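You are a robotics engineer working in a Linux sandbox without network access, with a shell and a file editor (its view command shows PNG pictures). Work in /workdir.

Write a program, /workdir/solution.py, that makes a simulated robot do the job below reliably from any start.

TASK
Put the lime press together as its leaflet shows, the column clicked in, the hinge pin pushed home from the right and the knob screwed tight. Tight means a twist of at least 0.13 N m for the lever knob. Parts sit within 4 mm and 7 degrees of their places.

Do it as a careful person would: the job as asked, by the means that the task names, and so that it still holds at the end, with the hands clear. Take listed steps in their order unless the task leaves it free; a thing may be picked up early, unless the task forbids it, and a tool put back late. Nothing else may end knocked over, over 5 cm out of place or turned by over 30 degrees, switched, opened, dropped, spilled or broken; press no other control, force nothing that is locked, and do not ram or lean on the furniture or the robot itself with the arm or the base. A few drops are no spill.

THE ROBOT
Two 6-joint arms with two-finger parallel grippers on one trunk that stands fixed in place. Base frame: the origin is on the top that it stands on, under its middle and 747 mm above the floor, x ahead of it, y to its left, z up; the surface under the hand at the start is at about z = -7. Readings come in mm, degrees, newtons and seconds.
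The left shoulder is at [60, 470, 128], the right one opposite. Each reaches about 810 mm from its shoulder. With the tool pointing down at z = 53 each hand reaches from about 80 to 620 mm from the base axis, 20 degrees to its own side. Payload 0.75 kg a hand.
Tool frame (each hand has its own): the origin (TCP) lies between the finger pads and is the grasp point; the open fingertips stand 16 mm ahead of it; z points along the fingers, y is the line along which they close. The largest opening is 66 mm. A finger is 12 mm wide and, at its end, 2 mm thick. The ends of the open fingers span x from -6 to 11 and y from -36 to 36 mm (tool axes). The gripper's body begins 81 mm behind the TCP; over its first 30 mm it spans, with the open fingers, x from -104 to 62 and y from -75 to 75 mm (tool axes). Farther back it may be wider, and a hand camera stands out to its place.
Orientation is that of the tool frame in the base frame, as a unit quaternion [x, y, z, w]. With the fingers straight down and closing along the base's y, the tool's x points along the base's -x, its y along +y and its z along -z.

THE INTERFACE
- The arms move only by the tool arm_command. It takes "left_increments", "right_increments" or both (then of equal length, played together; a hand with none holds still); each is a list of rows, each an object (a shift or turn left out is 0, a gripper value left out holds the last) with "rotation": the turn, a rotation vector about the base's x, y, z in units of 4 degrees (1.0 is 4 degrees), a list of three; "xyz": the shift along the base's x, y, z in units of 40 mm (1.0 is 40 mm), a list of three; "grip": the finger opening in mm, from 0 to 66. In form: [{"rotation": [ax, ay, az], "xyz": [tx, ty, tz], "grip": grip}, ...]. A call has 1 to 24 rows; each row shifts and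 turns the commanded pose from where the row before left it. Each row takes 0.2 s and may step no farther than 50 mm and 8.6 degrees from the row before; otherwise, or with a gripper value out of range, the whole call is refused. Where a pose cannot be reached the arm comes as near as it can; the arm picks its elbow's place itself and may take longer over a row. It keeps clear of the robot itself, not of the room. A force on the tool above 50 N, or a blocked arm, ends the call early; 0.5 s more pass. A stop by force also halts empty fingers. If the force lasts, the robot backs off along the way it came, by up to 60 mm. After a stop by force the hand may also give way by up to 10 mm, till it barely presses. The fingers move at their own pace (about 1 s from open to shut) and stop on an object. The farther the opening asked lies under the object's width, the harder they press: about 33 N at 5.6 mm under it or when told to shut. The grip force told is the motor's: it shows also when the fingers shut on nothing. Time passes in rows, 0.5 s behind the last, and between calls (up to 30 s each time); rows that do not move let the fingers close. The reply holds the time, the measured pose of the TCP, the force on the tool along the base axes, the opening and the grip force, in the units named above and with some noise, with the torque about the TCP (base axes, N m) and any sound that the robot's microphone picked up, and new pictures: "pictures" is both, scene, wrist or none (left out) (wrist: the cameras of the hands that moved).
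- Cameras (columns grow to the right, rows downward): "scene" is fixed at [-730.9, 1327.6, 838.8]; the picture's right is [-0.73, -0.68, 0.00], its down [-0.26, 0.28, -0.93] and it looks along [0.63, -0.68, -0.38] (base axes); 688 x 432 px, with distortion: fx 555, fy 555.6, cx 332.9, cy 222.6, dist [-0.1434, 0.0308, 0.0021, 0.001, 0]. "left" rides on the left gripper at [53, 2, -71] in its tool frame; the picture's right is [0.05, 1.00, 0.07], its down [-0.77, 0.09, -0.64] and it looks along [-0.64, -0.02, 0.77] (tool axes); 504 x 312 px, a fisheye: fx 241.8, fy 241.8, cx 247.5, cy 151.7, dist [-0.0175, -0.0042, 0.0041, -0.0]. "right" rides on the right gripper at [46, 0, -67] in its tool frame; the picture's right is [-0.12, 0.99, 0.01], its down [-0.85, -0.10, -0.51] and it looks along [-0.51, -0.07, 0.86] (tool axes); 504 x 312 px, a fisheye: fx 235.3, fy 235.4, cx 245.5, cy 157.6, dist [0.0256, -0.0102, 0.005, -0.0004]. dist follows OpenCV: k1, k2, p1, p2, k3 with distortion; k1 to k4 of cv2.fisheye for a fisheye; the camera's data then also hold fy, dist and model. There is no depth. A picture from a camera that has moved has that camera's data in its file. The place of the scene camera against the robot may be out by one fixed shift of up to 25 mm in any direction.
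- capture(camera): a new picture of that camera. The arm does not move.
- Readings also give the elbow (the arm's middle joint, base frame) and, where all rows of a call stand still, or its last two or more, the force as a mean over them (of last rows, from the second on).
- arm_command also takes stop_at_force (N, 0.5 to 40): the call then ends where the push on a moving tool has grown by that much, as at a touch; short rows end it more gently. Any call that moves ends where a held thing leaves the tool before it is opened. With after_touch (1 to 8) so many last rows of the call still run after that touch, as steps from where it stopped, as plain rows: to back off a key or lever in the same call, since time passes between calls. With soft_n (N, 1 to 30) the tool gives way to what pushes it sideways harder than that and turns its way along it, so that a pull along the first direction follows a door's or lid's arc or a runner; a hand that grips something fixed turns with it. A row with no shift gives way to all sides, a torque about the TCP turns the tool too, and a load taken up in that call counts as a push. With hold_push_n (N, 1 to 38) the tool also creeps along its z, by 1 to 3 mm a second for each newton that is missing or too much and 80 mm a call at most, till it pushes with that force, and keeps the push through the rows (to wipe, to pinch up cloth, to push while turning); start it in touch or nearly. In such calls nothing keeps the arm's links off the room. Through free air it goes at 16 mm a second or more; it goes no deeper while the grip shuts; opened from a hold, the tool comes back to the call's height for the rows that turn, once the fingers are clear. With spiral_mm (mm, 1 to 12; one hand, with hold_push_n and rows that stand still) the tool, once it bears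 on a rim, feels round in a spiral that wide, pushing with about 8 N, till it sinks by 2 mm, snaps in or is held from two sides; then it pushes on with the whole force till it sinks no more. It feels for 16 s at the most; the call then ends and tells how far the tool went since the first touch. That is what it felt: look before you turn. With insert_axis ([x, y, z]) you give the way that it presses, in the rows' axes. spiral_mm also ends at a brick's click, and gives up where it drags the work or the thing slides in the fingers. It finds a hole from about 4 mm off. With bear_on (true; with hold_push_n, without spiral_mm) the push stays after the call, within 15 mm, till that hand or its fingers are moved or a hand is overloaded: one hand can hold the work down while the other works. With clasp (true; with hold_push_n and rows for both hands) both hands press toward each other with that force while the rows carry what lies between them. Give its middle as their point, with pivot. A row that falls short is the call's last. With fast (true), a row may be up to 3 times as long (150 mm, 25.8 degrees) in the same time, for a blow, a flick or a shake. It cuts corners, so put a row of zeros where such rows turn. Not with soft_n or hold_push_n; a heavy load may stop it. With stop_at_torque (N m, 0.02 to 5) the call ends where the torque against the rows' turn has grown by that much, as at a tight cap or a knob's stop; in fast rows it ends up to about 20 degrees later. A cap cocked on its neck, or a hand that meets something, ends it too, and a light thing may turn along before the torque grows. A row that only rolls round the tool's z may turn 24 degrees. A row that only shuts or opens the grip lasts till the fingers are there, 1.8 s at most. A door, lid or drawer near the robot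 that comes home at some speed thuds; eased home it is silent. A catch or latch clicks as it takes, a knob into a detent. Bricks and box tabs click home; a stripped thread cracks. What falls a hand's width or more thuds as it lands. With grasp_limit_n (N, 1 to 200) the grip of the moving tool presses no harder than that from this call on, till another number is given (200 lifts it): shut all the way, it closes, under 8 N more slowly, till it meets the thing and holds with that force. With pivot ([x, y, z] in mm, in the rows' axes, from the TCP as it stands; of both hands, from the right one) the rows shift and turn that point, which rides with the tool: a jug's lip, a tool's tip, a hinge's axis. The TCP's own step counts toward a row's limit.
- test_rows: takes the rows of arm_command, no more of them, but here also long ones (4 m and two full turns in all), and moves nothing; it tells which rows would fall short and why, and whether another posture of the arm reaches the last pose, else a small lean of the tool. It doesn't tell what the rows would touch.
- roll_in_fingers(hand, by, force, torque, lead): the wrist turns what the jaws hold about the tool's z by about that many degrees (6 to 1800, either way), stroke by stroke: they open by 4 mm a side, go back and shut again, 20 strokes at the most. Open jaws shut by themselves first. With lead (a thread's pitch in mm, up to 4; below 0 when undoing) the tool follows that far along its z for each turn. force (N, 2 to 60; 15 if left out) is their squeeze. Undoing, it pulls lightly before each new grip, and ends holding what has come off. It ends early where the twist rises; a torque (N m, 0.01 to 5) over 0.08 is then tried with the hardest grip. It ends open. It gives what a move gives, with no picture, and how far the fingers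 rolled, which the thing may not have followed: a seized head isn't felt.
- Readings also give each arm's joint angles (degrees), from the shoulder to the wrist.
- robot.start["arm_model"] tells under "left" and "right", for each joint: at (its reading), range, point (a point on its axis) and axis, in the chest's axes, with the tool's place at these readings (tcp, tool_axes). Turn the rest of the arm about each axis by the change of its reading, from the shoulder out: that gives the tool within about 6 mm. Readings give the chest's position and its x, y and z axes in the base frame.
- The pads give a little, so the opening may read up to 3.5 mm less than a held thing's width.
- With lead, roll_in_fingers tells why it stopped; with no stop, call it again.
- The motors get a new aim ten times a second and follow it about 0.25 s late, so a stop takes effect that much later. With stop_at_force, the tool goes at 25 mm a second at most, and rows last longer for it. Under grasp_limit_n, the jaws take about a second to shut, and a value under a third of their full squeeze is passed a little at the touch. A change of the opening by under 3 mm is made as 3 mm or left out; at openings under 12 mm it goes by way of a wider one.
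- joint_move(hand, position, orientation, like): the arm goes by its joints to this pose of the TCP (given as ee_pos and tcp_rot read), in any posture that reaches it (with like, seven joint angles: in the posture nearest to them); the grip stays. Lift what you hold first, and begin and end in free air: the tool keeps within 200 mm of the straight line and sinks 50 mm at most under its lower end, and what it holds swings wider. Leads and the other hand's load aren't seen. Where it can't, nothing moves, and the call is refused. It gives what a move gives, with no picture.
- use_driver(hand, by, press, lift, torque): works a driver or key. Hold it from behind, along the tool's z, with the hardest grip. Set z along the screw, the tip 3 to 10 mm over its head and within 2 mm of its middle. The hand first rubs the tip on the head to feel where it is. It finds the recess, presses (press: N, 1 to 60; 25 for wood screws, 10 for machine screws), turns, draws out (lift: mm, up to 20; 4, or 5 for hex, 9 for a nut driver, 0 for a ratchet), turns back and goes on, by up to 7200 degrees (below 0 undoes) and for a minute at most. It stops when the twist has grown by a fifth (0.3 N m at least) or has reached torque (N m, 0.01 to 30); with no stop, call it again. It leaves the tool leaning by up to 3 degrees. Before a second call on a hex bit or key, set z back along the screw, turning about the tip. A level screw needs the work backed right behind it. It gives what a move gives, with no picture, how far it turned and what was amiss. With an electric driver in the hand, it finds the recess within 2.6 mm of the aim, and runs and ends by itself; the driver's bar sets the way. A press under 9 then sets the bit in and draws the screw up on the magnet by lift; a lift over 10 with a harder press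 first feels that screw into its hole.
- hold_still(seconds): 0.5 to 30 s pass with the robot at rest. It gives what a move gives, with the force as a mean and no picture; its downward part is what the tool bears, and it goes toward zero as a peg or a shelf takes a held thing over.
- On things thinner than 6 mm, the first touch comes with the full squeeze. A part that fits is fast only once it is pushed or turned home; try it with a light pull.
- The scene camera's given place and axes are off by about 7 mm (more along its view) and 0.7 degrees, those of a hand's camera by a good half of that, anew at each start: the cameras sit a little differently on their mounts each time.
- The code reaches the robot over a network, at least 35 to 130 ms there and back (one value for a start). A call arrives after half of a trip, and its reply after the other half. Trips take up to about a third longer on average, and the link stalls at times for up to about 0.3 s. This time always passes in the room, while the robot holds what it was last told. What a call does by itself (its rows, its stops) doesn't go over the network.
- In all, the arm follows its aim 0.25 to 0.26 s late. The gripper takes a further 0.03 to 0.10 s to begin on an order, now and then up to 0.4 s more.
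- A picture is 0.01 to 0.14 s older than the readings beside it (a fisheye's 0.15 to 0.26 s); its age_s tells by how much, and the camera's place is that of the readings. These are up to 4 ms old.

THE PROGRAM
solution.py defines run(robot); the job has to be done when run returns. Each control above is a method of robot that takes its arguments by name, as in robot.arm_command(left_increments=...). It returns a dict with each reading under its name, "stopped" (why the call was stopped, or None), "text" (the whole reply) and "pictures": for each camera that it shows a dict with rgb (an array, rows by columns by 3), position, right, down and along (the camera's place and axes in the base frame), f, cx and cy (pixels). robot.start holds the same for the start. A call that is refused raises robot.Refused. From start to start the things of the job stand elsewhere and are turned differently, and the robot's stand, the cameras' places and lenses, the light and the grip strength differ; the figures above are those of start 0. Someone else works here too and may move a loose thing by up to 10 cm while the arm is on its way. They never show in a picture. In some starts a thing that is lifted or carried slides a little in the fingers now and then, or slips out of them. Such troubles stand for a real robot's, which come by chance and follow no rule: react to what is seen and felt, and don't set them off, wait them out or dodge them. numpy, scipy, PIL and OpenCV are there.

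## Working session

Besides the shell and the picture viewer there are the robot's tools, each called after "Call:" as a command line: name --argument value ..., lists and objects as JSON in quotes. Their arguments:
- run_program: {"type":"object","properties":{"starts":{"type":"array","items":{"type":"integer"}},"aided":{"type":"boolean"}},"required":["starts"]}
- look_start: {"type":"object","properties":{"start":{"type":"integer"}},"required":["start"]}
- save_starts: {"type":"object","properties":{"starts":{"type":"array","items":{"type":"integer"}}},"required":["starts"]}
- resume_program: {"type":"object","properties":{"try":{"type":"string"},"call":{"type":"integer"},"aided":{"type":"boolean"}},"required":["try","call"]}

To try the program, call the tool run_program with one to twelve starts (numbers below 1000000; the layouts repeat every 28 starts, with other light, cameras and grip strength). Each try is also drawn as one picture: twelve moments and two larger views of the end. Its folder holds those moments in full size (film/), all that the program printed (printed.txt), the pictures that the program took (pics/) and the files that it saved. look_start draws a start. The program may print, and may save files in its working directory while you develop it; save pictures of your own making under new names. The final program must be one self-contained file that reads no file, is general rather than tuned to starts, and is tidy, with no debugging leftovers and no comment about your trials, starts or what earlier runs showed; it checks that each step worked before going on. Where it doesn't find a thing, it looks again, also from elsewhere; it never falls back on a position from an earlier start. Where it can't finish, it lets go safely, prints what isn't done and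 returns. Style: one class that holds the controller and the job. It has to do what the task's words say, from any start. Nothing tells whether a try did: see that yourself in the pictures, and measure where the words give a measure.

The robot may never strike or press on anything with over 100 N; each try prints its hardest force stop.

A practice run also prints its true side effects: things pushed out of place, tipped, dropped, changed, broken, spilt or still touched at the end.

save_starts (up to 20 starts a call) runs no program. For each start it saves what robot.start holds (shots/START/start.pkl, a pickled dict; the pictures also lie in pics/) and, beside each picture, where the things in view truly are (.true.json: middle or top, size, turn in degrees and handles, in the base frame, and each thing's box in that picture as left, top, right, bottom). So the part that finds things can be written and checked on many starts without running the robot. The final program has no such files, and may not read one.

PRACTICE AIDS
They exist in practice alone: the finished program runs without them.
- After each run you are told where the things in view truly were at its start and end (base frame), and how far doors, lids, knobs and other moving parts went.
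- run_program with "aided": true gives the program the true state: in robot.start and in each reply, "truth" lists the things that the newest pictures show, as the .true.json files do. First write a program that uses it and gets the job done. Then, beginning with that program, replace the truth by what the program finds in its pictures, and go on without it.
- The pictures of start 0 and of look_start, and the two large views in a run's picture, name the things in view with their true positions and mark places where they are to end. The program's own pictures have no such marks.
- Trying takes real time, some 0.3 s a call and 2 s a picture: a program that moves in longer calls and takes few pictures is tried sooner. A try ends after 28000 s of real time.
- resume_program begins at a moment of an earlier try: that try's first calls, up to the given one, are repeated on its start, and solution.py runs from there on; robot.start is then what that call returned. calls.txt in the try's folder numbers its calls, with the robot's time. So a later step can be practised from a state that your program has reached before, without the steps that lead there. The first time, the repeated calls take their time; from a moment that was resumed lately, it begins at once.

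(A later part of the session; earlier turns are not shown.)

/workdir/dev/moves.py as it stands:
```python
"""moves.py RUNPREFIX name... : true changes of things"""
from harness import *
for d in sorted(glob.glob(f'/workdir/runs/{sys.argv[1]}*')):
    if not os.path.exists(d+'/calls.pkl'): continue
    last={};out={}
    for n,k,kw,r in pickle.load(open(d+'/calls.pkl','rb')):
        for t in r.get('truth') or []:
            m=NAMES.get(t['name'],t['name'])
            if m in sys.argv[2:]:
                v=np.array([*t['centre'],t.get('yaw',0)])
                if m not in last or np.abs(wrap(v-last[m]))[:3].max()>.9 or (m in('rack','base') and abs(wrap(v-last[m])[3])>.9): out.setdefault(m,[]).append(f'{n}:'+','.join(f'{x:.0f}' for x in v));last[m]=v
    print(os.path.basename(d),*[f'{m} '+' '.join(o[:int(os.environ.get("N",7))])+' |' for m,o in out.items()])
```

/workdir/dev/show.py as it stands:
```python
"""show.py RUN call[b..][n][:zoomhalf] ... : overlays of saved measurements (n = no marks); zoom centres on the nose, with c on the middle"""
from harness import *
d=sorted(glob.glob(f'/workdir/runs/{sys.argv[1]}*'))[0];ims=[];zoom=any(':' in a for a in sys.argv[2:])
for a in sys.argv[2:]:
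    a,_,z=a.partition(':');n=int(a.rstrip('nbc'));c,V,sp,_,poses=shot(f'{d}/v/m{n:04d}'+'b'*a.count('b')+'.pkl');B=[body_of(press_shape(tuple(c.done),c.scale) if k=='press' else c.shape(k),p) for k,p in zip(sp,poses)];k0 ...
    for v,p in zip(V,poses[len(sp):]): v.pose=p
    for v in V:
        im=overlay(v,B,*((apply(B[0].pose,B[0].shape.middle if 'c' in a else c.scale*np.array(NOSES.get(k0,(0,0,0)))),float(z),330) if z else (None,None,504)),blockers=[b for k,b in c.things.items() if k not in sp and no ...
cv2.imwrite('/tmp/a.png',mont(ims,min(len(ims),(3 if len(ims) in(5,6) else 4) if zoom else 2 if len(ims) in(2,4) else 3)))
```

Call:
run_program --starts '[44,45,46,47,48,49,50,51,52,53]' --aided true

```text
start 44: the program ran to its end; ended at 2352 s after 1638 calls; force stops 0; side effects: none; picture: runs/060_start44/film.png
truly, at the start (base frame, mm): lime press base middle [401.0, -104.0, 33.0], turned 171.0 degrees; steel juice cup middle [419.0, -266.0, 16.0], turned 112.0 degrees; funnel holder middle [556.0, -41.0, 5.0], turned 168.0 degrees; press funnel middle [387.0, 230.0, 11.0], turned 154.0 degrees; strainer cone middle [340.0, -372.0, 9.0], turned 52.0 degrees; return spring middle [322.0, -499.0, 13.0], turned 11.0 degrees; press head middle [429.0, -387.0, 8.0], turned -162.0 degrees; press lever middle [382.0, 55.0, 25.0], turned -100.0 degrees; hinge pin middle [281.0, 188.0, 1.0], turned 152.0 degrees; press column middle [448.0, 121.0, 81.0], turned 91.0 degrees; lever knob middle [197.0, -83.0, 7.0], turned -159.0 degrees; press parts rack middle [381.0, 85.0, 12.0], turned -91.0 degrees; lime press leaflet middle [662.0, -372.0, 122.0], turned -79.0 degrees
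truly, at the end (base frame, mm): lime press base middle [98.0, -131.0, 33.0], turned -147.0 degrees; steel juice cup middle [85.0, -110.0, 27.0], turned 69.0 degrees; funnel holder middle [100.0, -135.0, 86.0], turned -147.0 degrees; press funnel middle [86.0, -111.0, 76.0], turned 90.0 degrees; strainer cone middle [85.0, -110.0, 102.0], turned -38.0 degrees; return spring middle [124.0, -170.0, 121.0], turned 154.0 degrees; press head middle [102.0, -137.0, 156.0], turned -147.0 degrees; press lever middle [83.0, -115.0, 194.0], turned -144.0 degrees; hinge pin middle [121.0, -172.0, 195.0], turned -146.0 degrees; press column middle [124.0, -171.0, 125.0], turned -147.0 degrees; lever knob middle [42.0, -58.0, 218.0], turned -104.0 degrees; yellow clay cup middle [209.0, 409.0, 17.0], turned -56.0 degrees; green clay cup middle [376.0, 389.0, 17.0], turned -40.0 degrees; blue clay cup middle [404.0, 478.0, 17.0], turned -35.0 degrees

start 45: the program ran to its end; ended at 2887 s after 1916 calls; force stops 0; side effects: none; picture: runs/060_start45/film.png
truly, at the start (base frame, mm): lime press base middle [361.0, -55.0, 42.0], turned -88.0 degrees; steel juice cup middle [168.0, -134.0, 23.0], turned -45.0 degrees; funnel holder middle [404.0, -236.0, 10.0], turned -100.0 degrees; press funnel middle [170.0, 2.0, 17.0], turned 84.0 degrees; strainer cone middle [146.0, -262.0, 15.0], turned 105.0 degrees; return spring middle [363.0, -343.0, 20.0], turned -32.0 degrees; press head middle [357.0, -406.0, 14.0], turned 84.0 degrees; press lever middle [248.0, 267.0, 22.0], turned 121.0 degrees; hinge pin middle [433.0, 295.0, 6.0], turned -93.0 degrees; press column middle [419.0, 204.0, 94.0], turned 96.0 degrees; lever knob middle [129.0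, 134.0, 12.0], turned -159.0 degrees; press parts rack middle [351.0, 155.0, 18.0], turned -84.0 degrees; lime press leaflet middle [621.0, -297.0, 130.0], turned -92.0 degrees
truly, at the end (base frame, mm): lime press base middle [295.0, -43.0, 42.0], turned 1.0 degrees; steel juice cup middle [295.0, -69.0, 34.0], turned -41.0 degrees; funnel holder middle [295.0, -38.0, 100.0], turned 1.0 degrees; press funnel middle [295.0, -70.0, 89.0], turned -175.0 degrees; strainer cone middle [295.0, -71.0, 117.0], turned 110.0 degrees; return spring middle [294.0, 9.0, 137.0], turned -81.0 degrees; press head middle [295.0, -35.0, 175.0], turned 1.0 degrees; press lever middle [296.0, -66.0, 217.0], turned 2.0 degrees; hinge pin middle [297.0, 10.0, 218.0], turned 1.0 degrees; press column middle [294.0, 9.0, 142.0], turned 1.0 degrees; lever knob middle [298.0, -143.0, 243.0], turned 62.0 degrees; yellow clay cup middle [313.0, 519.0, 23.0], turned -115.0 degrees; green clay cup middle [393.0, 464.0, 23.0], turned -138.0 degrees; blue clay cup middle [470.0, 535.0, 23.0], turned -51.0 degrees; press parts rack middle [351.0, 155.0, 18.0], turned -84.0 degrees; lime press leaflet middle [621.0, -297.0, 130.0], turned -92.0 degrees

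start 46: the program ran to its end; ended at 1864 s after 1313 calls; force stops 0; side effects: none; picture: runs/060_start46/film.png
truly, at the start (base frame, mm): lime press base middle [370.0, -89.0, 45.0], turned -72.0 degrees; steel juice cup middle [153.0, -100.0, 26.0], turned -177.0 degrees; funnel holder middle [435.0, -239.0, 13.0], turned -121.0 degrees; press funnel middle [532.0, 18.0, 19.0], turned -51.0 degrees; strainer cone middle [238.0, -269.0, 18.0], turned 128.0 degrees; return spring middle [348.0, -369.0, 23.0], turned -7.0 degrees; press head middle [467.0, -398.0, 16.0], turned -25.0 degrees; press lever middle [311.0, 291.0, 25.0], turned -65.0 degrees; hinge pin middle [279.0, 58.0, 19.0], turned 160.0 degrees; press column middle [422.0, 158.0, 97.0], turned -80.0 degrees; lever knob middle [219.0, -17.0, 15.0], turned -29.0 degrees; blue clay cup middle [357.0, 461.0, 27.0], turned -145.0 degrees; green clay cup middle [281.0, 347.0, 27.0], turned -41.0 degrees; yellow clay cup middle [213.0, 436.0, 27.0], turned -36.0 degrees; deck rest middle [376.0, 693.0, 5.0], turned -85.0 degrees; tasting carrier leaflet middle [592.0, 722.0, 141.0], turned -86.0 degrees
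truly, at the end (base frame, mm): lime press base middle [331.0, -78.0, 45.0], turned 3.0 degrees; steel juice cup middle [333.0, -103.0, 37.0], turned 175.0 degrees; funnel holder middle [330.0, -73.0, 103.0], turned 3.0 degrees; press funnel middle [332.0, -104.0, 91.0], turned 61.0 degrees; strainer cone middle [332.0, -104.0, 119.0], turned 146.0 degrees; return spring middle [327.0, -26.0, 140.0], turned 43.0 degrees; press head middle [330.0, -70.0, 179.0], turned 3.0 degrees; press lever middle [332.0, -101.0, 221.0], turned 4.0 degrees; hinge pin middle [331.0, -26.0, 222.0], turned 4.0 degrees; press column middle [328.0, -26.0, 145.0], turned -177.0 degrees; lever knob middle [336.0, -179.0, 247.0], turned -47.0 degrees; green clay cup middle [281.0, 347.0, 27.0], turned -41.0 degrees; blue clay cup middle [357.0, 461.0, 27.0], turned -145.0 degrees; yellow clay cup middle [213.0, 436.0, 27.0], turned -36.0 degrees

start 47: the program ran to its end; ended at 816 s after 451 calls; force stops 0; side effects: none; picture: runs/060_start47/film.png
truly, at the start (base frame, mm): lime press base middle [409.0, -95.0, 43.0], turned -100.0 degrees; steel juice cup middle [149.0, -292.0, 24.0], turned -12.0 degrees; funnel holder middle [444.0, -261.0, 11.0], turned -96.0 degrees; press funnel middle [381.0, 237.0, 17.0], turned 155.0 degrees; strainer cone middle [432.0, -499.0, 16.0], turned -89.0 degrees; return spring middle [291.0, -216.0, 21.0], turned 17.0 degrees; press head middle [415.0, -388.0, 14.0], turned -173.0 degrees; press lever middle [137.0, -124.0, 23.0], turned 12.0 degrees; hinge pin middle [325.0, 172.0, 17.0], turned -113.0 degrees; press column middle [416.0, 161.0, 97.0], turned 70.0 degrees; lever knob middle [213.0, -42.0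, 13.0], turned -113.0 degrees; blue clay cup middle [391.0, 510.0, 23.0], turned -35.0 degrees; green clay cup middle [384.0, 390.0, 23.0], turned -31.0 degrees; yellow clay cup middle [284.0, 486.0, 23.0], turned -66.0 degrees; deck rest middle [403.0, 698.0, 3.0], turned -89.0 degrees; tasting carrier leaflet middle [639.0, 700.0, 138.0], turned -89.0 degrees
truly, at the end (base frame, mm): lime press base middle [267.0, -36.0, 43.0], turned -19.0 degrees; steel juice cup middle [149.0, -292.0, 24.0], turned -12.0 degrees; funnel holder middle [444.0, -261.0, 11.0], turned -96.0 degrees; press funnel middle [381.0, 237.0, 17.0], turned 155.0 degrees; strainer cone middle [432.0, -499.0, 16.0], turned -89.0 degrees; return spring middle [291.0, -216.0, 21.0], turned 17.0 degrees; press head middle [417.0, -388.0, 14.0], turned -176.0 degrees; press lever middle [296.0, -326.0, 8.0], turned -37.0 degrees; hinge pin middle [322.0, 174.0, 17.0], turned -113.0 degrees; press column middle [407.0, 138.0, 49.0], turned 159.0 degrees; lever knob middle [150.0, 26.0, 13.0], turned -114.0 degrees; yellow clay cup middle [284.0, 486.0, 23.0], turned -66.0 degrees; green clay cup middle [384.0, 390.0, 23.0], turned -31.0 degrees; blue clay cup middle [391.0, 510.0, 23.0], turned -35.0 degrees; press parts rack middle [330.0, 148.0, 18.0], turned -110.0 degrees; lime press leaflet middle [641.0, -335.0, 138.0], turned -90.0 degrees

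start 48: the program ran to its end; ended at 2971 s after 2100 calls; force stops 0; side effects: press knob on the floor; picture: runs/060_start48/film.png
truly, at the start (base frame, mm): lime press base middle [415.0, -71.0, 42.0], turned -95.0 degrees; steel juice cup middle [149.0, 55.0, 24.0], turned -110.0 degrees; funnel holder middle [387.0, -261.0, 13.0], turned -94.0 degrees; press funnel middle [322.0, 202.0, 19.0], turned -85.0 degrees; strainer cone middle [126.0, -105.0, 17.0], turned 54.0 degrees; return spring middle [306.0, -377.0, 21.0], turned -64.0 degrees; press head middle [466.0, -398.0, 16.0], turned -177.0 degrees; press lever middle [539.0, 57.0, 24.0], turned -95.0 degrees; hinge pin middle [356.0, 123.0, 19.0], turned 85.0 degrees; press column middle [417.0, 120.0, 91.0], turned 85.0 degrees; lever knob middle [260.0, -132.0, 14.0], turned -128.0 degrees; blue clay cup middle [323.0, 478.0, 25.0], turned -147.0 degrees; green clay cup middle [346.0, 354.0, 25.0], turned -124.0 degrees; yellow clay cup middle [234.0, 402.0, 25.0], turned -36.0 degrees; deck rest middle [426.0, 684.0, 6.0], turned -91.0 degrees; tasting carrier leaflet middle [640.0, 680.0, 128.0], turned -91.0 degrees
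truly, at the end (base frame, mm): lime press base middle [270.0, -52.0, 42.0], turned -96.0 degrees; steel juice cup middle [246.0, -49.0, 35.0], turned 69.0 degrees; funnel holder middle [275.0, -51.0, 97.0], turned -97.0 degrees; press funnel middle [245.0, -48.0, 87.0], turned -69.0 degrees; strainer cone middle [245.0, -47.0, 113.0], turned 68.0 degrees; return spring middle [319.0, -57.0, 132.0], turned -116.0 degrees; press head middle [277.0, -52.0, 168.0], turned -97.0 degrees; press lever middle [247.0, -53.0, 208.0], turned -93.0 degrees; hinge pin middle [318.0, -60.0, 209.0], turned -96.0 degrees; press column middle [319.0, -57.0, 137.0], turned 83.0 degrees; lever knob middle [-1237.0, -90.0, -726.0], turned 161.0 degrees; yellow clay cup middle [234.0, 402.0, 25.0], turned -36.0 degrees; green clay cup middle [346.0, 364.0, 25.0], turned -133.0 degrees; blue clay cup middle [323.0, 478.0, 25.0], turned -147.0 degrees; lime press leaflet middle [628.0, -373.0, 128.0], turned -91.0 degrees

start 49: the program ran to its end; ended at 2154 s after 1135 calls; force stops 0; side effects: none; picture: runs/060_start49/film.png
truly, at the start (base frame, mm): lime press base middle [433.0, -16.0, 39.0], turned 179.0 degrees; steel juice cup middle [413.0, -384.0, 22.0], turned -111.0 degrees; funnel holder middle [421.0, -170.0, 10.0], turned -67.0 degrees; press funnel middle [213.0, -70.0, 16.0], turned 35.0 degrees; strainer cone middle [263.0, -157.0, 15.0], turned -64.0 degrees; return spring middle [204.0, -227.0, 19.0], turned -13.0 degrees; press head middle [373.0, -294.0, 13.0], turned 92.0 degrees; press lever middle [555.0, 118.0, 21.0], turned 179.0 degrees; hinge pin middle [359.0, 289.0, 6.0], turned -126.0 degrees; press column middle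 [358.0, 195.0, 86.0], turned 94.0 degrees; lever knob middle [306.0, 26.0, 12.0], turned -178.0 degrees; press parts rack middle [295.0, 152.0, 17.0], turned -86.0 degrees; lime press leaflet middle [605.0, -311.0, 124.0], turned -90.0 degrees; green clay cup middle [339.0, 489.0, 23.0], turned -145.0 degrees
truly, at the end (base frame, mm): lime press base middle [373.0, -89.0, 39.0], turned 6.0 degrees; steel juice cup middle [413.0, -384.0, 22.0], turned -111.0 degrees; funnel holder middle [135.0, -153.0, 10.0], turned -90.0 degrees; press funnel middle [213.0, -70.0, 16.0], turned 35.0 degrees; strainer cone middle [263.0, -157.0, 15.0], turned -64.0 degrees; return spring middle [204.0, -227.0, 19.0], turned -13.0 degrees; press head middle [373.0, -294.0, 13.0], turned 92.0 degrees; press lever middle [555.0, 118.0, 21.0], turned 179.0 degrees; hinge pin middle [359.0, 289.0, 6.0], turned -126.0 degrees; press column middle [353.0, 196.0, 42.0], turned 24.0 degrees; lever knob middle [306.0, 26.0, 12.0], turned -178.0 degrees; green clay cup middle [339.0, 489.0, 23.0], turned -145.0 degrees; blue clay cup middle [331.0, 582.0, 23.0], turned -48.0 degrees; yellow clay cup middle [210.0, 599.0, 23.0], turned -87.0 degrees; press parts rack middle [294.0, 154.0, 17.0], turned -85.0 degrees; lime press leaflet middle [605.0, -311.0, 124.0], turned -90.0 degrees

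start 50: the program ran to its end; ended at 2217 s after 1427 calls; force stops 0; side effects: none; picture: runs/060_start50/film.png
truly, at the start (base frame, mm): lime press base middle [394.0, -57.0, 38.0], turned -77.0 degrees; steel juice cup middle [295.0, -164.0, 19.0], turned -8.0 degrees; funnel holder middle [457.0, -214.0, 7.0], turned -114.0 degrees; press funnel middle [351.0, 218.0, 24.0], turned -85.0 degrees; strainer cone middle [232.0, -396.0, 12.0], turned -178.0 degrees; return spring middle [163.0, -201.0, 16.0], turned 19.0 degrees; press head middle [330.0, -358.0, 10.0], turned -171.0 degrees; press lever middle [569.0, 5.0, 19.0], turned 28.0 degrees; hinge pin middle [406.0, 302.0, 3.0], turned -166.0 degrees; press column middle [414.0, 221.0, 89.0], turned 101.0 degrees; lever knob middle [255.0, -20.0, 9.0], turned -18.0 degrees; blue clay cup middle [350.0, 600.0, 22.0], turned -117.0 degrees; deck rest middle [381.0, 752.0, 0.0], turned -86.0 degrees; green clay cup middle [357.0, 448.0, 22.0], turned -53.0 degrees; yellow clay cup middle [228.0, 515.0, 22.0], turned -45.0 degrees; tasting carrier leaflet middle [616.0, 767.0, 120.0], turned -86.0 degrees
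truly, at the end (base frame, mm): lime press base middle [235.0, -30.0, 38.0], turned 32.0 degrees; steel juice cup middle [248.0, -51.0, 31.0], turned 37.0 degrees; funnel holder middle [233.0, -26.0, 94.0], turned 33.0 degrees; press funnel middle [249.0, -51.0, 83.0], turned 142.0 degrees; strainer cone middle [268.0, -376.0, 12.0], turned -70.0 degrees; return spring middle [163.0, -201.0, 16.0], turned 19.0 degrees; press head middle [331.0, -357.0, 10.0], turned -171.0 degrees; press lever middle [569.0, 5.0, 19.0], turned 28.0 degrees; hinge pin middle [428.0, 495.0, 3.0], turned -173.0 degrees; press column middle [208.0, 13.0, 136.0], turned -147.0 degrees; lever knob middle [149.0, -121.0, 9.0], turned -6.0 degrees; green clay cup middle [357.0, 448.0, 22.0], turned -53.0 degrees; yellow clay cup middle [228.0, 515.0, 22.0], turned -45.0 degrees; blue clay cup middle [350.0, 600.0, 22.0], turned -117.0 degrees; press parts rack middle [352.0, 168.0, 14.0], turned -79.0 degrees

start 51: the program ran to its end; ended at 2727 s after 2100 calls; force stops 0; side effects: press knob is still touched; picture: runs/060_start51/film.png
truly, at the start (base frame, mm): lime press base middle [392.0, -20.0, 41.0], turned -89.0 degrees; steel juice cup middle [533.0, 54.0, 24.0], turned -52.0 degrees; funnel holder middle [416.0, -189.0, 12.0], turned 42.0 degrees; press funnel middle [388.0, 268.0, 18.0], turned 139.0 degrees; strainer cone middle [158.0, -31.0, 17.0], turned 25.0 degrees; return spring middle [277.0, -183.0, 21.0], turned -107.0 degrees; press head middle [410.0, -319.0, 15.0], turned -91.0 degrees; press lever middle [325.0, 120.0, 33.0], turned 125.0 degrees; hinge pin middle [356.0, 342.0, 8.0], turned -147.0 degrees; press column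 middle [431.0, 198.0, 90.0], turned -89.0 degrees; lever knob middle [196.0, -95.0, 14.0], turned -90.0 degrees; press parts rack middle [360.0, 163.0, 19.0], turned -93.0 degrees; lime press leaflet middle [650.0, -271.0, 139.0], turned -91.0 degrees; green clay cup middle [309.0, 440.0, 24.0], turned -32.0 degrees
truly, at the end (base frame, mm): lime press base middle [331.0, -29.0, 41.0], turned 7.0 degrees; steel juice cup middle [334.0, -53.0, 35.0], turned 12.0 degrees; funnel holder middle [330.0, -25.0, 96.0], turned 7.0 degrees; press funnel middle [333.0, -53.0, 86.0], turned -86.0 degrees; strainer cone middle [333.0, -52.0, 113.0], turned 82.0 degrees; return spring middle [324.0, 19.0, 131.0], turned 26.0 degrees; press head middle [329.0, -22.0, 167.0], turned 7.0 degrees; press lever middle [329.0, -52.0, 206.0], turned 3.0 degrees; hinge pin middle [328.0, 19.0, 208.0], turned 6.0 degrees; press column middle [325.0, 19.0, 136.0], turned -173.0 degrees; lever knob middle [331.0, -125.0, 245.0], turned 30.0 degrees; lime press leaflet middle [650.0, -271.0, 139.0], turned -91.0 degrees; press parts rack middle [360.0, 164.0, 19.0], turned -93.0 degrees

start 52: the program ran to its end; ended at 2261 s after 1416 calls; force stops 0; side effects: none; picture: runs/060_start52/film.png
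truly, at the start (base frame, mm): lime press base middle [348.0, -49.0, 42.0], turned 96.0 degrees; steel juice cup middle [271.0, -420.0, 25.0], turned 28.0 degrees; funnel holder middle [161.0, -101.0, 13.0], turned 2.0 degrees; press funnel middle [469.0, 269.0, 19.0], turned -94.0 degrees; strainer cone middle [278.0, -271.0, 17.0], turned 148.0 degrees; return spring middle [327.0, -172.0, 22.0], turned 45.0 degrees; press head middle [468.0, -234.0, 16.0], turned -55.0 degrees; press lever middle [516.0, 130.0, 24.0], turned -96.0 degrees; hinge pin middle [168.0, 258.0, 9.0], turned 55.0 degrees; press column middle [389.0, 193.0, 92.0], turned 93.0 degrees; lever knob middle [152.0, 73.0, 14.0], turned 43.0 degrees; press parts rack middle [322.0, 150.0, 20.0], turned -87.0 degrees; lime press leaflet middle [665.0, -265.0, 143.0], turned -88.0 degrees; green clay cup middle [272.0, 466.0, 25.0], turned -99.0 degrees
truly, at the end (base frame, mm): lime press base middle [318.0, -62.0, 42.0], turned -108.0 degrees; steel juice cup middle [294.0, -55.0, 36.0], turned 8.0 degrees; funnel holder middle [322.0, -64.0, 98.0], turned -108.0 degrees; press funnel middle [294.0, -55.0, 87.0], turned 61.0 degrees; strainer cone middle [312.0, -250.0, 17.0], turned 161.0 degrees; return spring middle [327.0, -172.0, 22.0], turned 45.0 degrees; press head middle [468.0, -234.0, 16.0], turned -55.0 degrees; press lever middle [529.0, 124.0, 24.0], turned -100.0 degrees; hinge pin middle [168.0, 258.0, 9.0], turned 55.0 degrees; press column middle [365.0, -78.0, 138.0], turned -108.0 degrees; lever knob middle [152.0, 73.0, 14.0], turned 43.0 degrees; green clay cup middle [272.0, 466.0, 25.0], turned -99.0 degrees; blue clay cup middle [381.0, 521.0, 25.0], turned -60.0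 degrees; yellow clay cup middle [269.0, 563.0, 25.0], turned -43.0 degrees; press parts rack middle [322.0, 150.0, 20.0], turned -86.0 degrees

start 53: the program ran to its end; ended at 2281 s after 1437 calls; force stops 0; side effects: none; picture: runs/060_start53/film.png
truly, at the start (base frame, mm): lime press base middle [311.0, -87.0, 43.0], turned -96.0 degrees; steel juice cup middle [491.0, -57.0, 24.0], turned -1.0 degrees; funnel holder middle [381.0, -320.0, 11.0], turned -77.0 degrees; press funnel middle [517.0, 57.0, 18.0], turned 176.0 degrees; strainer cone middle [223.0, -244.0, 16.0], turned -92.0 degrees; return spring middle [281.0, -446.0, 21.0], turned 70.0 degrees; press head middle [192.0, -361.0, 15.0], turned -168.0 degrees; press lever middle [150.0, 104.0, 24.0], turned -168.0 degrees; hinge pin middle [330.0, 76.0, 18.0], turned 126.0 degrees; press column middle [464.0, 137.0, 96.0], turned 88.0 degrees; lever knob middle [147.0, -120.0, 13.0], turned 88.0 degrees; blue clay cup middle [392.0, 446.0, 26.0], turned -134.0 degrees; green clay cup middle [355.0, 370.0, 26.0], turned -94.0 degrees; yellow clay cup middle [263.0, 496.0, 26.0], turned -81.0 degrees; deck rest middle [361.0, 719.0, 3.0], turned -89.0 degrees; tasting carrier leaflet middle [621.0, 682.0, 135.0], turned -90.0 degrees
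truly, at the end (base frame, mm): lime press base middle [280.0, -102.0, 43.0], turned 32.0 degrees; steel juice cup middle [295.0, -124.0, 36.0], turned 30.0 degrees; funnel holder middle [277.0, -98.0, 102.0], turned 32.0 degrees; press funnel middle [295.0, -124.0, 91.0], turned 167.0 degrees; strainer cone middle [311.0, -258.0, 16.0], turned -51.0 degrees; return spring middle [281.0, -446.0, 21.0], turned 70.0 degrees; press head middle [192.0, -361.0, 15.0], turned -168.0 degrees; press lever middle [150.0, 104.0, 24.0], turned -168.0 degrees; hinge pin middle [330.0, 76.0, 18.0], turned 126.0 degrees; press column middle [252.0, -57.0, 145.0], turned 32.0 degrees; lever knob middle [147.0, -120.0, 13.0], turned 88.0 degrees; green clay cup middle [355.0, 370.0, 26.0], turned -94.0 degrees; yellow clay cup middle [263.0, 496.0, 26.0], turned -81.0 degrees; blue clay cup middle [392.0, 446.0, 26.0], turned -134.0 degrees; lime press leaflet middle [603.0, -359.0, 135.0], turned -87.0 degrees
```

```bash
cd /workdir/dev && ./sm 060 90 | sed 's/scale[^|]*|//;s/!! //g;s/ the / /g'
```

```text
060_start44: victims ['column', 'cone', 'spring', 'lever']|site [130.8 -151.0] 130.1 [] 27 24.4|157 TIPPED column 70 [-0.9 0.4 0.1]|157 test.|269 HEARD snap|col274|cup328|hol436|fun517|537 TIPPED cone 50 [-0.6 0.7 0.3]|537 test.|673 cone is nowhere to be seen.|con805|823 TIPPED spring 40 [-0.6 -0.7 0.2]|823 test.|942 spring is off its seat.|spr984|hea1097|1114 TIPPED lever 90 [0.3 -1. 0.1]|1114 test.|lev1209|pin1407|kno1636|1636 The lime press is put together.|== end call 1638 t 2352.3 cpu 209|
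060_start45: victims ['lever', 'holder', 'head', 'funnel']|site [286.5 1.8] -87.4 [] 10 19.9|145 HEARD snap|col208|cup259|274 STOPr held thing left tool|274 holder has slipped out of fingers.|hol397|416 TIPPED funnel 80 [0.8 -0.6 -0. ]|416 test.|fun534|con591|spr700|718 TIPPED head 60 [0.4 0.9 0.3]|718 test.|hea828|846 TIPPED lever 60 [-0.2 0.9 0.3]|846 test.|lev967|pin1088|1310 knob is off its seat.|1344 STOPr held thing left tool|1344 knob has slipped out of fingers.|1494 knob is nowhere to be seen.|1639 knob is nowhere to be seen.|1777 knob is nowhere to be seen.|1915 Giving up, as knob is nowhere to be seen. Not fitted: knob|== end call 1916 t 2887.3 cpu 192|
060_start46: victims ['lever', 'head', 'funnel', 'spring']|site [323.8 -21.5] -81.1 [] 9 17.3|152 HEARD snap|col157|cup210|hol306|324 TIPPED funnel 80 [-0.9 0.4 -0. ]|324 test.|fun498|con555|572 TIPPED spring 40 [-0.9 -0.2 0.3]|572 test.|spr702|720 TIPPED head 60 [0.1 -0.9 0.3]|720 test.|hea832|852 TIPPED lever 90 [-0.1 -1. 0.2]|852 test.|lev974|pin1090|kno1311|1311 The lime press is put together.|== end call 1313 t 1864.2 cpu 140|
060_start47: victims ['column', 'funnel', 'head', 'cup']|site [285.4 20.2] -109.1 ['knob'] 15 28.0|161 TIPPED column 70 [-1. 0.2 0.1]|161 test.|196 no hand can turn column over.|309 column isn't where it was.|375 HEARD thud|379 column hasn't stayed where it was put.|416 no hand can turn column over.|450 Giving up, as no hand can turn column over. Not fitted: column, cup, holder, fu|== end call 451 t 816.4 cpu 187|
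060_start48: victims ['head', 'lever', 'cup', 'cone']|site [320.2 -50.6 ] 175.4 ['knob'] 13 24.9|73 STOPr held thing left tool|73 knob has slipped out of fingers.|240 HEARD snap|col245|264 TIPPED cup 90 [-0.7 -0.6 0.3]|264 test.|cup435|hol525|fun582|con638|spr722|740 TIPPED head 60 [0.3 -0.9 0.3]|740 test.|hea868|885 TIPPED lever 90 [0.1 1. 0.3]|885 test.|lev1000|1033 pin isn't where it was.|pin1221|1351 HEARD thud|1352 HEARD thud, thud, thud, thud|1704 knob doesn't get tight.|1853 knob is nowhere to be seen.|1987 knob is nowhere to be seen.|CRASH File "/workdir/dev/harness.py", line 35, in look|== end call 2100 t 2971.1 cpu 250|
060_start49: victims ['column', 'funnel', 'lever', 'holder']|site [365.0 -36.3] -80.4 ['holder'] 22 29.4|190 TIPPED column 60 [-1. 0. 0.1]|190 test.|376 column is nowhere to be seen.|561 no hand can turn column over.|752 column is nowhere to be seen.|943 column is nowhere to be seen.|1134 Giving up, as column is nowhere to be seen. Not fitted: column, cup, holder, f|== end call 1135 t 2154.3 cpu 777|
060_start50: victims ['cone', 'funnel', 'column', 'holder']|site [211.3 15.0] -56.7 ['knob'] 17 18.9|168 TIPPED column 70 [-0.9 -0.4 0.2]|168 test.|267 HEARD snap|col272|cup326|344 TIPPED holder 80 [0.1 1. 0.2]|344 test.|460 STOPr it sank|hol504|522 TIPPED funnel 70 [0.5 0.8 0.2]|522 test.|582 funnel hasn't come along.|673 funnel is off its seat.|fun715|738 TIPPED cone 60 [-0.6 0.7 0.2]|738 test.|873 cone is nowhere to be seen.|1010 cone is nowhere to be seen.|1145 cone is nowhere to be seen.|1286 cone is nowhere to be seen.|1427 Giving up, as cone is nowhere to be seen. Not fitted: cone, spring, head, leve|== end call 1427 t 2216.7 cpu 201|
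060_start51: victims ['cone', 'knob', 'lever', 'pin']|site [321.4 16.0] -78.7 [] 11 20.7|155 HEARD snap|col160|cup212|hol302|fun363|385 TIPPED cone 90 [-0.2 1. 0.2]|385 test.|con499|spr587|hea689|704 fingers have missed lever.|756 TIPPED lever 90 [0.2 1. 0.1]|756 test.|lev876|894 TIPPED pin 90 [0.8 -0.4 0.3]|894 test.|pin1104|1108 knob isn't where it was.|1160 TIPPED knob 70 [0.9 0.3 0.3]|1160 test.|1397 knob catches on lever.|1654 knob catches on lever.|1914 knob catches on lever.|CRASH File "SRC", line 1359, in advance|== end call 2100 t 2726.6 cpu 196|
060_start52: victims ['head', 'column', 'cone', 'cup']|site [365.4 -73.7] 165.6 [] 19 25.5|131 TIPPED column 70 [-0.9 -0.3 0.2]|131 test.|285 HEARD snap|col290|307 TIPPED cup 60 [-0.5 0.8 0.3]|307 test.|cup392|469 STOPr it sank|hol519|523 funnel isn't where it was.|fun617|634 TIPPED cone 60 [-0.6 0.7 0.3]|634 test.|795 cone is nowhere to be seen.|948 cone is nowhere to be seen.|1108 cone is nowhere to be seen.|1261 cone is nowhere to be seen.|1415 Giving up, as cone is nowhere to be seen. Not fitted: cone, spring, head, leve|== end call 1416 t 2261.3 cpu 276|
060_start53: victims ['head', 'cone', 'holder', 'funnel']|site [256.4 -56.4] -56.4 [] 16 30.1|203 HEARD snap|col210|cup262|281 TIPPED holder 50 [0.1 -1. 0.1]|281 test.|hol432|450 TIPPED funnel 60 [-0.7 0.6 0.3]|450 test.|508 funnel hasn't come along.|fun601|620 TIPPED cone 70 [-0.6 -0.8 0.3]|620 test.|781 cone is nowhere to be seen.|955 cone is nowhere to be seen.|1112 cone is nowhere to be seen.|1274 cone is nowhere to be seen.|1437 Giving up, as cone is nowhere to be seen. Not fitted: cone, spring, head, leve|== end call 1437 t 2281.2 cpu 214|
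```

```bash
cd /workdir/dev && H=90 ./lg 060_start45 1088 1345 | grep -v " m knob" ; echo; H=45 ./lg 060_start48 1221 1400; N=30 python moves.py 060_start48 knob
```

```text
1088 ## fitted pin 1088
1088 # grasp knob left c0.0 [0 0 27 0 180 0]
1091 m1 knob s0.76/40 [0 -1.5 0 0 .1 -.2]
1098 adv -.2 n6 [-.6 0 .2] r0.2 F [0 0 2]
1099 grip 32.1 33.1
1102 m1 knob s0.79/40 [1.6 -.6 -2 -.1 .4 -.1]
1105 m1 knob s0.79/40 [.2 0 -.4 0 .7 0]
1109 adv .3 n4 [.2 .2 -.3] r0.1 F [0 -1 1]
1113 adv 9.8 n4 [-.1 1.4 -9.8] r0.9 F [1 1 17]
1119 m1 knob s0.77/42 [.4 -1.1 -1.1 -.1 0 0]
1120 # grasp knob right c0.7 [0 0 27 0 180 0]
1124 m1 knob s0.79/45 [.1 2.1 -1.4 .3 .1 0]
1130 adv .4 n5 [-.5 .6 -.4] r0.2 F [0 1 2]
1131 grip 31.9 32.9
1134 m1 knob s0.79/46 [1.3 -.6 -1.6 0 0 .2]
1137 m1 knob s0.74/46 [-.4 -.3 .3 0 .9 0]
1142 m1 lever s0.61/143 [2.9 1.3 .3 .4 -.6 -1]
1145 adv -2.4 n2 [-.5 -.4 2.4] r0.1 F [0 0 0]
1153 m1 knob s0.75/83 [0 0 .2 0 -.2 0]
1161 adv -.1 n8 [-.1 -.3 .1] r0.1 F [3 6 2]
1165 adv 7.0 n4 [-.2 0 -7] r0.5 F [-1 -2 8]
1167 grip 32.3 11.6
1179 grip 32.1 9.2
1187 stroke [.09 .04 .03 -.01 .02 .02]
1196 grip 32.3 9.4
1204 stroke [.02 .03 .03 .03 0 .02]
1213 grip 32.5 8.9
1221 stroke [.04 .06 .07 .02 .01 .05]
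1230 grip 32.5 9.0
1238 stroke [.03 .07 .06 .03 .02 .03]
1247 grip 32.8 9.1
1255 stroke [.02 .05 .02 .08 .04 .06]
1264 grip 32.5 9.1
1268 stroke [.01 .25]
1273 grip 32.1 18.4
1278 stroke [.2 .33 .46]
1279 grip 32.5 7.6
1286 m2 press s0.54/827 [1.9 -1.9 -.1 .1 -.1 -1.8]
1286 m5 lever s0.60/274 [-5.5 1.7 -1.1 0 .6 -2]
1292 adv -.3 n6 [-.3 -.6 .5] r0.3 F [-7 -6 -1]
1300 m2 press s0.54/825 [.1 0 .3 0 0 0]
1300 m5 lever s0.58/270 [4 .3 -.1 .3 .7 2.8]
1310 m1 lever s0.60/259 [.9 -3.4 -.8 0 -2 .8]
1310 m1 knob s0.79/75 [-.3 4.9 2 -.1 -.3 -.1]
1310 !! Trying again, as the knob is off its seat.
1320 m2 press s0.59/936 [.3 -.4 0 0 0 -.3]
1327 m1 lever s0.63/257 [-.9 5.3 .3 -.6 1.2 -.4]
1327 m1 knob s0.72/86 [-.5 -.1 -.2 -.8 1.1 -.1]
1327 # grasp knob right c0.0 [0 0 27 0 180 0]
1330 m1 knob s0.80/49 [.6 .5 -.5 .1 -.1 .2]
1336 adv -1.0 n5 [.3 -.3 1] r0.4 F [5 6 4]
1337 grip 32.1 32.8
1339 m1 knob s0.76/46 [.9 -.3 -1.3 -.4 .3 .2]
1342 adv .8 n3 [-.3 .8 -.7] r0.5 F [1 -1 13]
1343 grip 32.8 10.9
1344 STOPPED stopped in row 11 (right hand): the held thing left the tool; the commanded pose is now the measured one
1344 !! Trying again, as the knob has slipped out of the fingers.

1221 ## fitted pin 1221
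1221 # grasp knob right c0.7 [0 0 26 0 180 0]
1224 m1 knob s0.73/44 [.9 -.2 -2.2 .4 -.7 .6]
1231 adv .6 n6 [0 -.2 -.6] r0.4 F [1 2 3]
1232 grip 30.0 32.6
1235 m1 knob s0.67/46 [1.5 -.4 -3.6 .3 -2.8 0]
1238 m1 knob s0.67/47 [.3 .4 -.5 0 -1.3 0]
1243 m5 lever s0.48/252 [-2 .6 .8 3.9 -1.2 .2]
1247 adv -.2 n3 [-.4 0 .2] r0.3 F [0 0 2]
1255 m1 knob s0.70/68 [-.1 0 -.1 0 -2 0]
1255 m knob s0.62/67 [-.1 .1 .1 0 -1.9 0] lever s0.54/426 [-.2 .9 .4 0 0 -.2]
1255 m knob s0.61/68 [.2 0 -.4 0 -1.5 0] lever s0.56/424 [0 .3 .1 -.7 0 .3]
1265 adv 3.6 n10 [.2 .7 -3.6] r0.1 F [-2 -8 1]
1269 adv .0 n3 [-.1 -.4 0] r0.1 F [-2 -10 -5]
1278 m1 knob s0.78/66 [.3 -.1 -.4 0 -1.1 0]
1278 m knob s0.70/66 [-.2 0 .2 0 -.6 0] lever s0.50/348 [-.3 -.8 -.2 0 0 -.1]
1278 m knob s0.65/66 [.2 .1 -.3 0 .2 0] lever s0.52/338 [.5 .2 -.2 -.3 .2 0]
1280 adv -1.0 n2 [.7 -1.9 1] r0.0 F [2 12 5]
1285 adv 4.3 n5 [.6 .8 -4.3] r0.2 F [-2 -5 4]
1289 adv .9 n3 [-.6 .9 .9] r0.3 F [-2 -9 -4]
1297 m1 knob s0.77/66 [-.6 0 .7 0 .6 0]
1297 m knob s0.76/66 [-.1 0 .2 0 .4 0] lever s0.49/300 [-2.4 0 -.3 0 .1 .2]
1297 m knob s0.75/66 [.1 0 -.1 0 .2 0] lever s0.50/302 [0 .1 -.1 -.1 .4 -.3]
1298 adv .8 n1 [-1.8 -.3 -.8] r0.3 F [3 11 5]
1304 adv 2.9 n6 [1.1 -.2 -2.9] r0.5 F [-1 7 15]
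1308 adv -.0 n3 [-.1 .3 0] r0.1 F [-2 -9 -6]
1316 m1 knob s0.77/65 [.1 -.1 -.2 0 -1.3 0]
1316 m knob s0.76/66 [-.1 0 .2 0 -.6 0] lever s0.48/352 [-.1 -.5 -.3 0 0 .8]
1316 m knob s0.75/66 [-.1 0 -.1 0 -1.1 0] lever s0.50/342 [.2 .2 .4 -.2 0 -.1]
1317 adv .2 n1 [2 -1.5 -.3] r0.5 F [-3 -10 -6]
1324 adv 3.5 n7 [.3 1.2 -3.5] r0.2 F [-1 -6 2]
1327 adv .1 n2 [.1 .6 .1] r0.1 F [-3 -10 -5]
1335 m1 knob s0.76/68 [0 .1 -.3 0 -2 0]
1335 m knob s0.73/68 [-.3 0 .3 0 -1 0] lever s0.49/276 [-1.5 2.7 1.3 0 0 -.4]
1335 m knob s0.76/67 [.2 0 -.4 0 -1 0] lever s0.49/268 [.5 -2.3 -.3 0 .1 -.2]
1336 adv .8 n1 [-1.1 1.4 -.8] r0.7 F [-3 -10 -7]
1343 adv 2.4 n7 [.5 .9 -2.4] r0.5 F [3 10 16]
1346 adv 9.4 n3 [1 .4 -9.3] r0.1 F [-2 0 13]
1348 grip 30.4 11.5
1351 HEARD thud
1352 HEARD thud, thud, thud, thud
1355 m knob s0.17/69 [-1.3 -1 -.7 0 0 0]
1358 m knob s0.17/69 [.4 -4.4 1.8 0 0 0]
1360 grip .0 13.3
1368 stroke [.02 0 .02 0 .01 .03]
060_start48 knob 5:260,-132,14,-128 68:258,-133,52,-128 71:266,-181,50,-126 121:307,-113,51,95 124:273,-177,61,110 1235:268,-180,52,110 1238:181,-38,269,148 1243:181,-37,269,148 1249:176,-40,254,149 1271:175,-40,250,148 1275:175,-39,250,148 1291:176,-41,248,148 1294:176,-41,249,148 1310:172,-39,249,149 1329:174,-41,249,149 1355:-1237,-90,-726,161 |
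```

```bash
cd /workdir/dev && python show.py 060_start48 1255bb:45 1335bb:45; cp /tmp/a.png /tmp/b.png; python show.py 060_start45 1286b 1300b 1310; N=40 python moves.py 060_start45 lever knob base | tr '|' '\n' | awk '{o=$1; for(i=2;i<=NF;i++){split($i,a,":"); if(a[1]+0>1088||$i!~/:/) o=o" "$i}; print o}'; H=40 ./lg 060_start51 1160 1300
```

```text
060_start45 base 1091:293,-57,42,1 1242:293,-58,42,0 1351:295,-43,42,1
lever 1091:294,-81,217,1 1174:292,-81,217,-1 1191:289,-81,217,-3 1242:289,-82,217,-3 1259:289,-81,217,-3 1272:290,-81,217,-3 1282:289,-81,217,-3 1296:293,-81,217,0 1300:294,-81,217,0 1351:296,-66,217,2
knob 1102:128,135,51,-159 1105:121,91,53,-159 1119:122,87,12,-159 1134:122,84,43,-159 1137:299,-155,283,159 1147:296,-158,261,158 1174:290,-158,250,-3 1191:285,-158,248,30 1208:285,-159,247,61 1225:286,-158,246,95 1242:285,-159,245,126 1259:285,-159,244,158 1272:286,-158,243,58 1282:285,-158,243,57 1296:294,-158,243,60 1351:298,-143,243,62

1160 !! TIPPED knob 70 [.9 .3 .3]
1160 !! Trying again, as test.
1171 m2 press s0.57/932 [0 0 0 0 0 -.1]
1197 m1 knob s0.65/79 [.6 -.3 .4 .4 .5 .3]
1197 # grasp knob right c0.1 [0 0 26 0 180 0]
1200 m1 knob s0.74/41 [-.4 .6 -2.2 .4 -.2 .1]
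1206 adv .3 n5 [.3 .1 -.3] r0.4 F [1 1 2]
1207 grip 30.4 32.7
1210 m1 knob s0.72/42 [1.5 .1 -2.5 -.1 -4.1 -.4]
1213 m1 knob s0.74/42 [0 0 -.1 0 -2.2 0]
1218 m5 lever s0.56/160 [2.2 -.4 -1.1 -.4 1.1 1.4]
1221 adv -.1 n2 [-.3 -.1 .1] r0.3 F [6 9 5]
1228 m1 knob s0.65/82 [-.6 0 .7 0 -1.3 0]
1228 m knob s0.65/85 [-.4 0 .5 0 .1 0] lever s0.62/374 [-1.1 -1.3 .6 0 0 0]
1228 m knob s0.64/82 [.2 0 -.4 0 .5 0] lever s0.63/375 [-.6 .3 .4 0 -.6 -.2]
1236 adv 5.6 n8 [-.2 .8 -5.6] r0.6 F [6 6 9]
1241 adv .2 n4 [-.4 0 .2] r0.2 F [-7 -6 -6]
1249 m1 knob s0.68/83 [.2 -.1 .1 0 -1.6 0]
1249 m knob s0.67/83 [-.2 0 .3 0 -.4 0] lever s0.62/362 [-.2 .2 .2 0 0 .1]
1249 m knob s0.66/82 [.2 -.1 -.4 0 .2 0] lever s0.63/362 [0 -.2 -.1 0 -.3 0]
1252 adv -2.3 n3 [-.4 -.3 2.3] r0.4 F [-1 -1 -1]
1257 adv 5.2 n5 [.1 .6 -5.2] r0.2 F [-6 -8 3]
1260 adv -.2 n2 [.6 .1 -.2] r0.1 F [-5 -8 -5]
1268 m1 knob s0.68/82 [-.1 0 .2 0 -1.2 0]
1268 m knob s0.67/82 [-.2 0 .2 0 -.5 0] lever s0.62/359 [0 -.1 0 0 0 0]
1268 m knob s0.66/82 [.2 -.1 -.4 0 .5 0] lever s0.62/356 [0 .1 0 .1 -.3 0]
1269 adv .9 n1 [.4 .4 -1] r0.5 F [-6 -8 -6]
1276 adv 5.3 n7 [.4 .5 -5.3] r0.3 F [-7 -7 2]
1279 adv .2 n2 [.2 0 .2] r0.1 F [-7 -8 -4]
1287 m1 knob s0.68/81 [.3 0 -.1 0 -.4 0]
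1287 m knob s0.68/81 [-.2 0 .3 0 -.1 0] lever s0.63/360 [-.4 -.3 .1 0 0 -.4]
1287 m knob s0.67/82 [.2 -.1 -.4 0 .7 0] lever s0.62/364 [-.2 -.1 .2 0 -.1 -.1]
1288 adv -.5 n1 [-1.6 .2 .5] r0.1 F [8 8 5]
1294 adv 5.5 n6 [.6 1.3 -5.4] r0.1 F [-5 -7 2]
1298 adv -.1 n3 [-.4 -.6 -.1] r0.4 F [-5 -8 -6]
```

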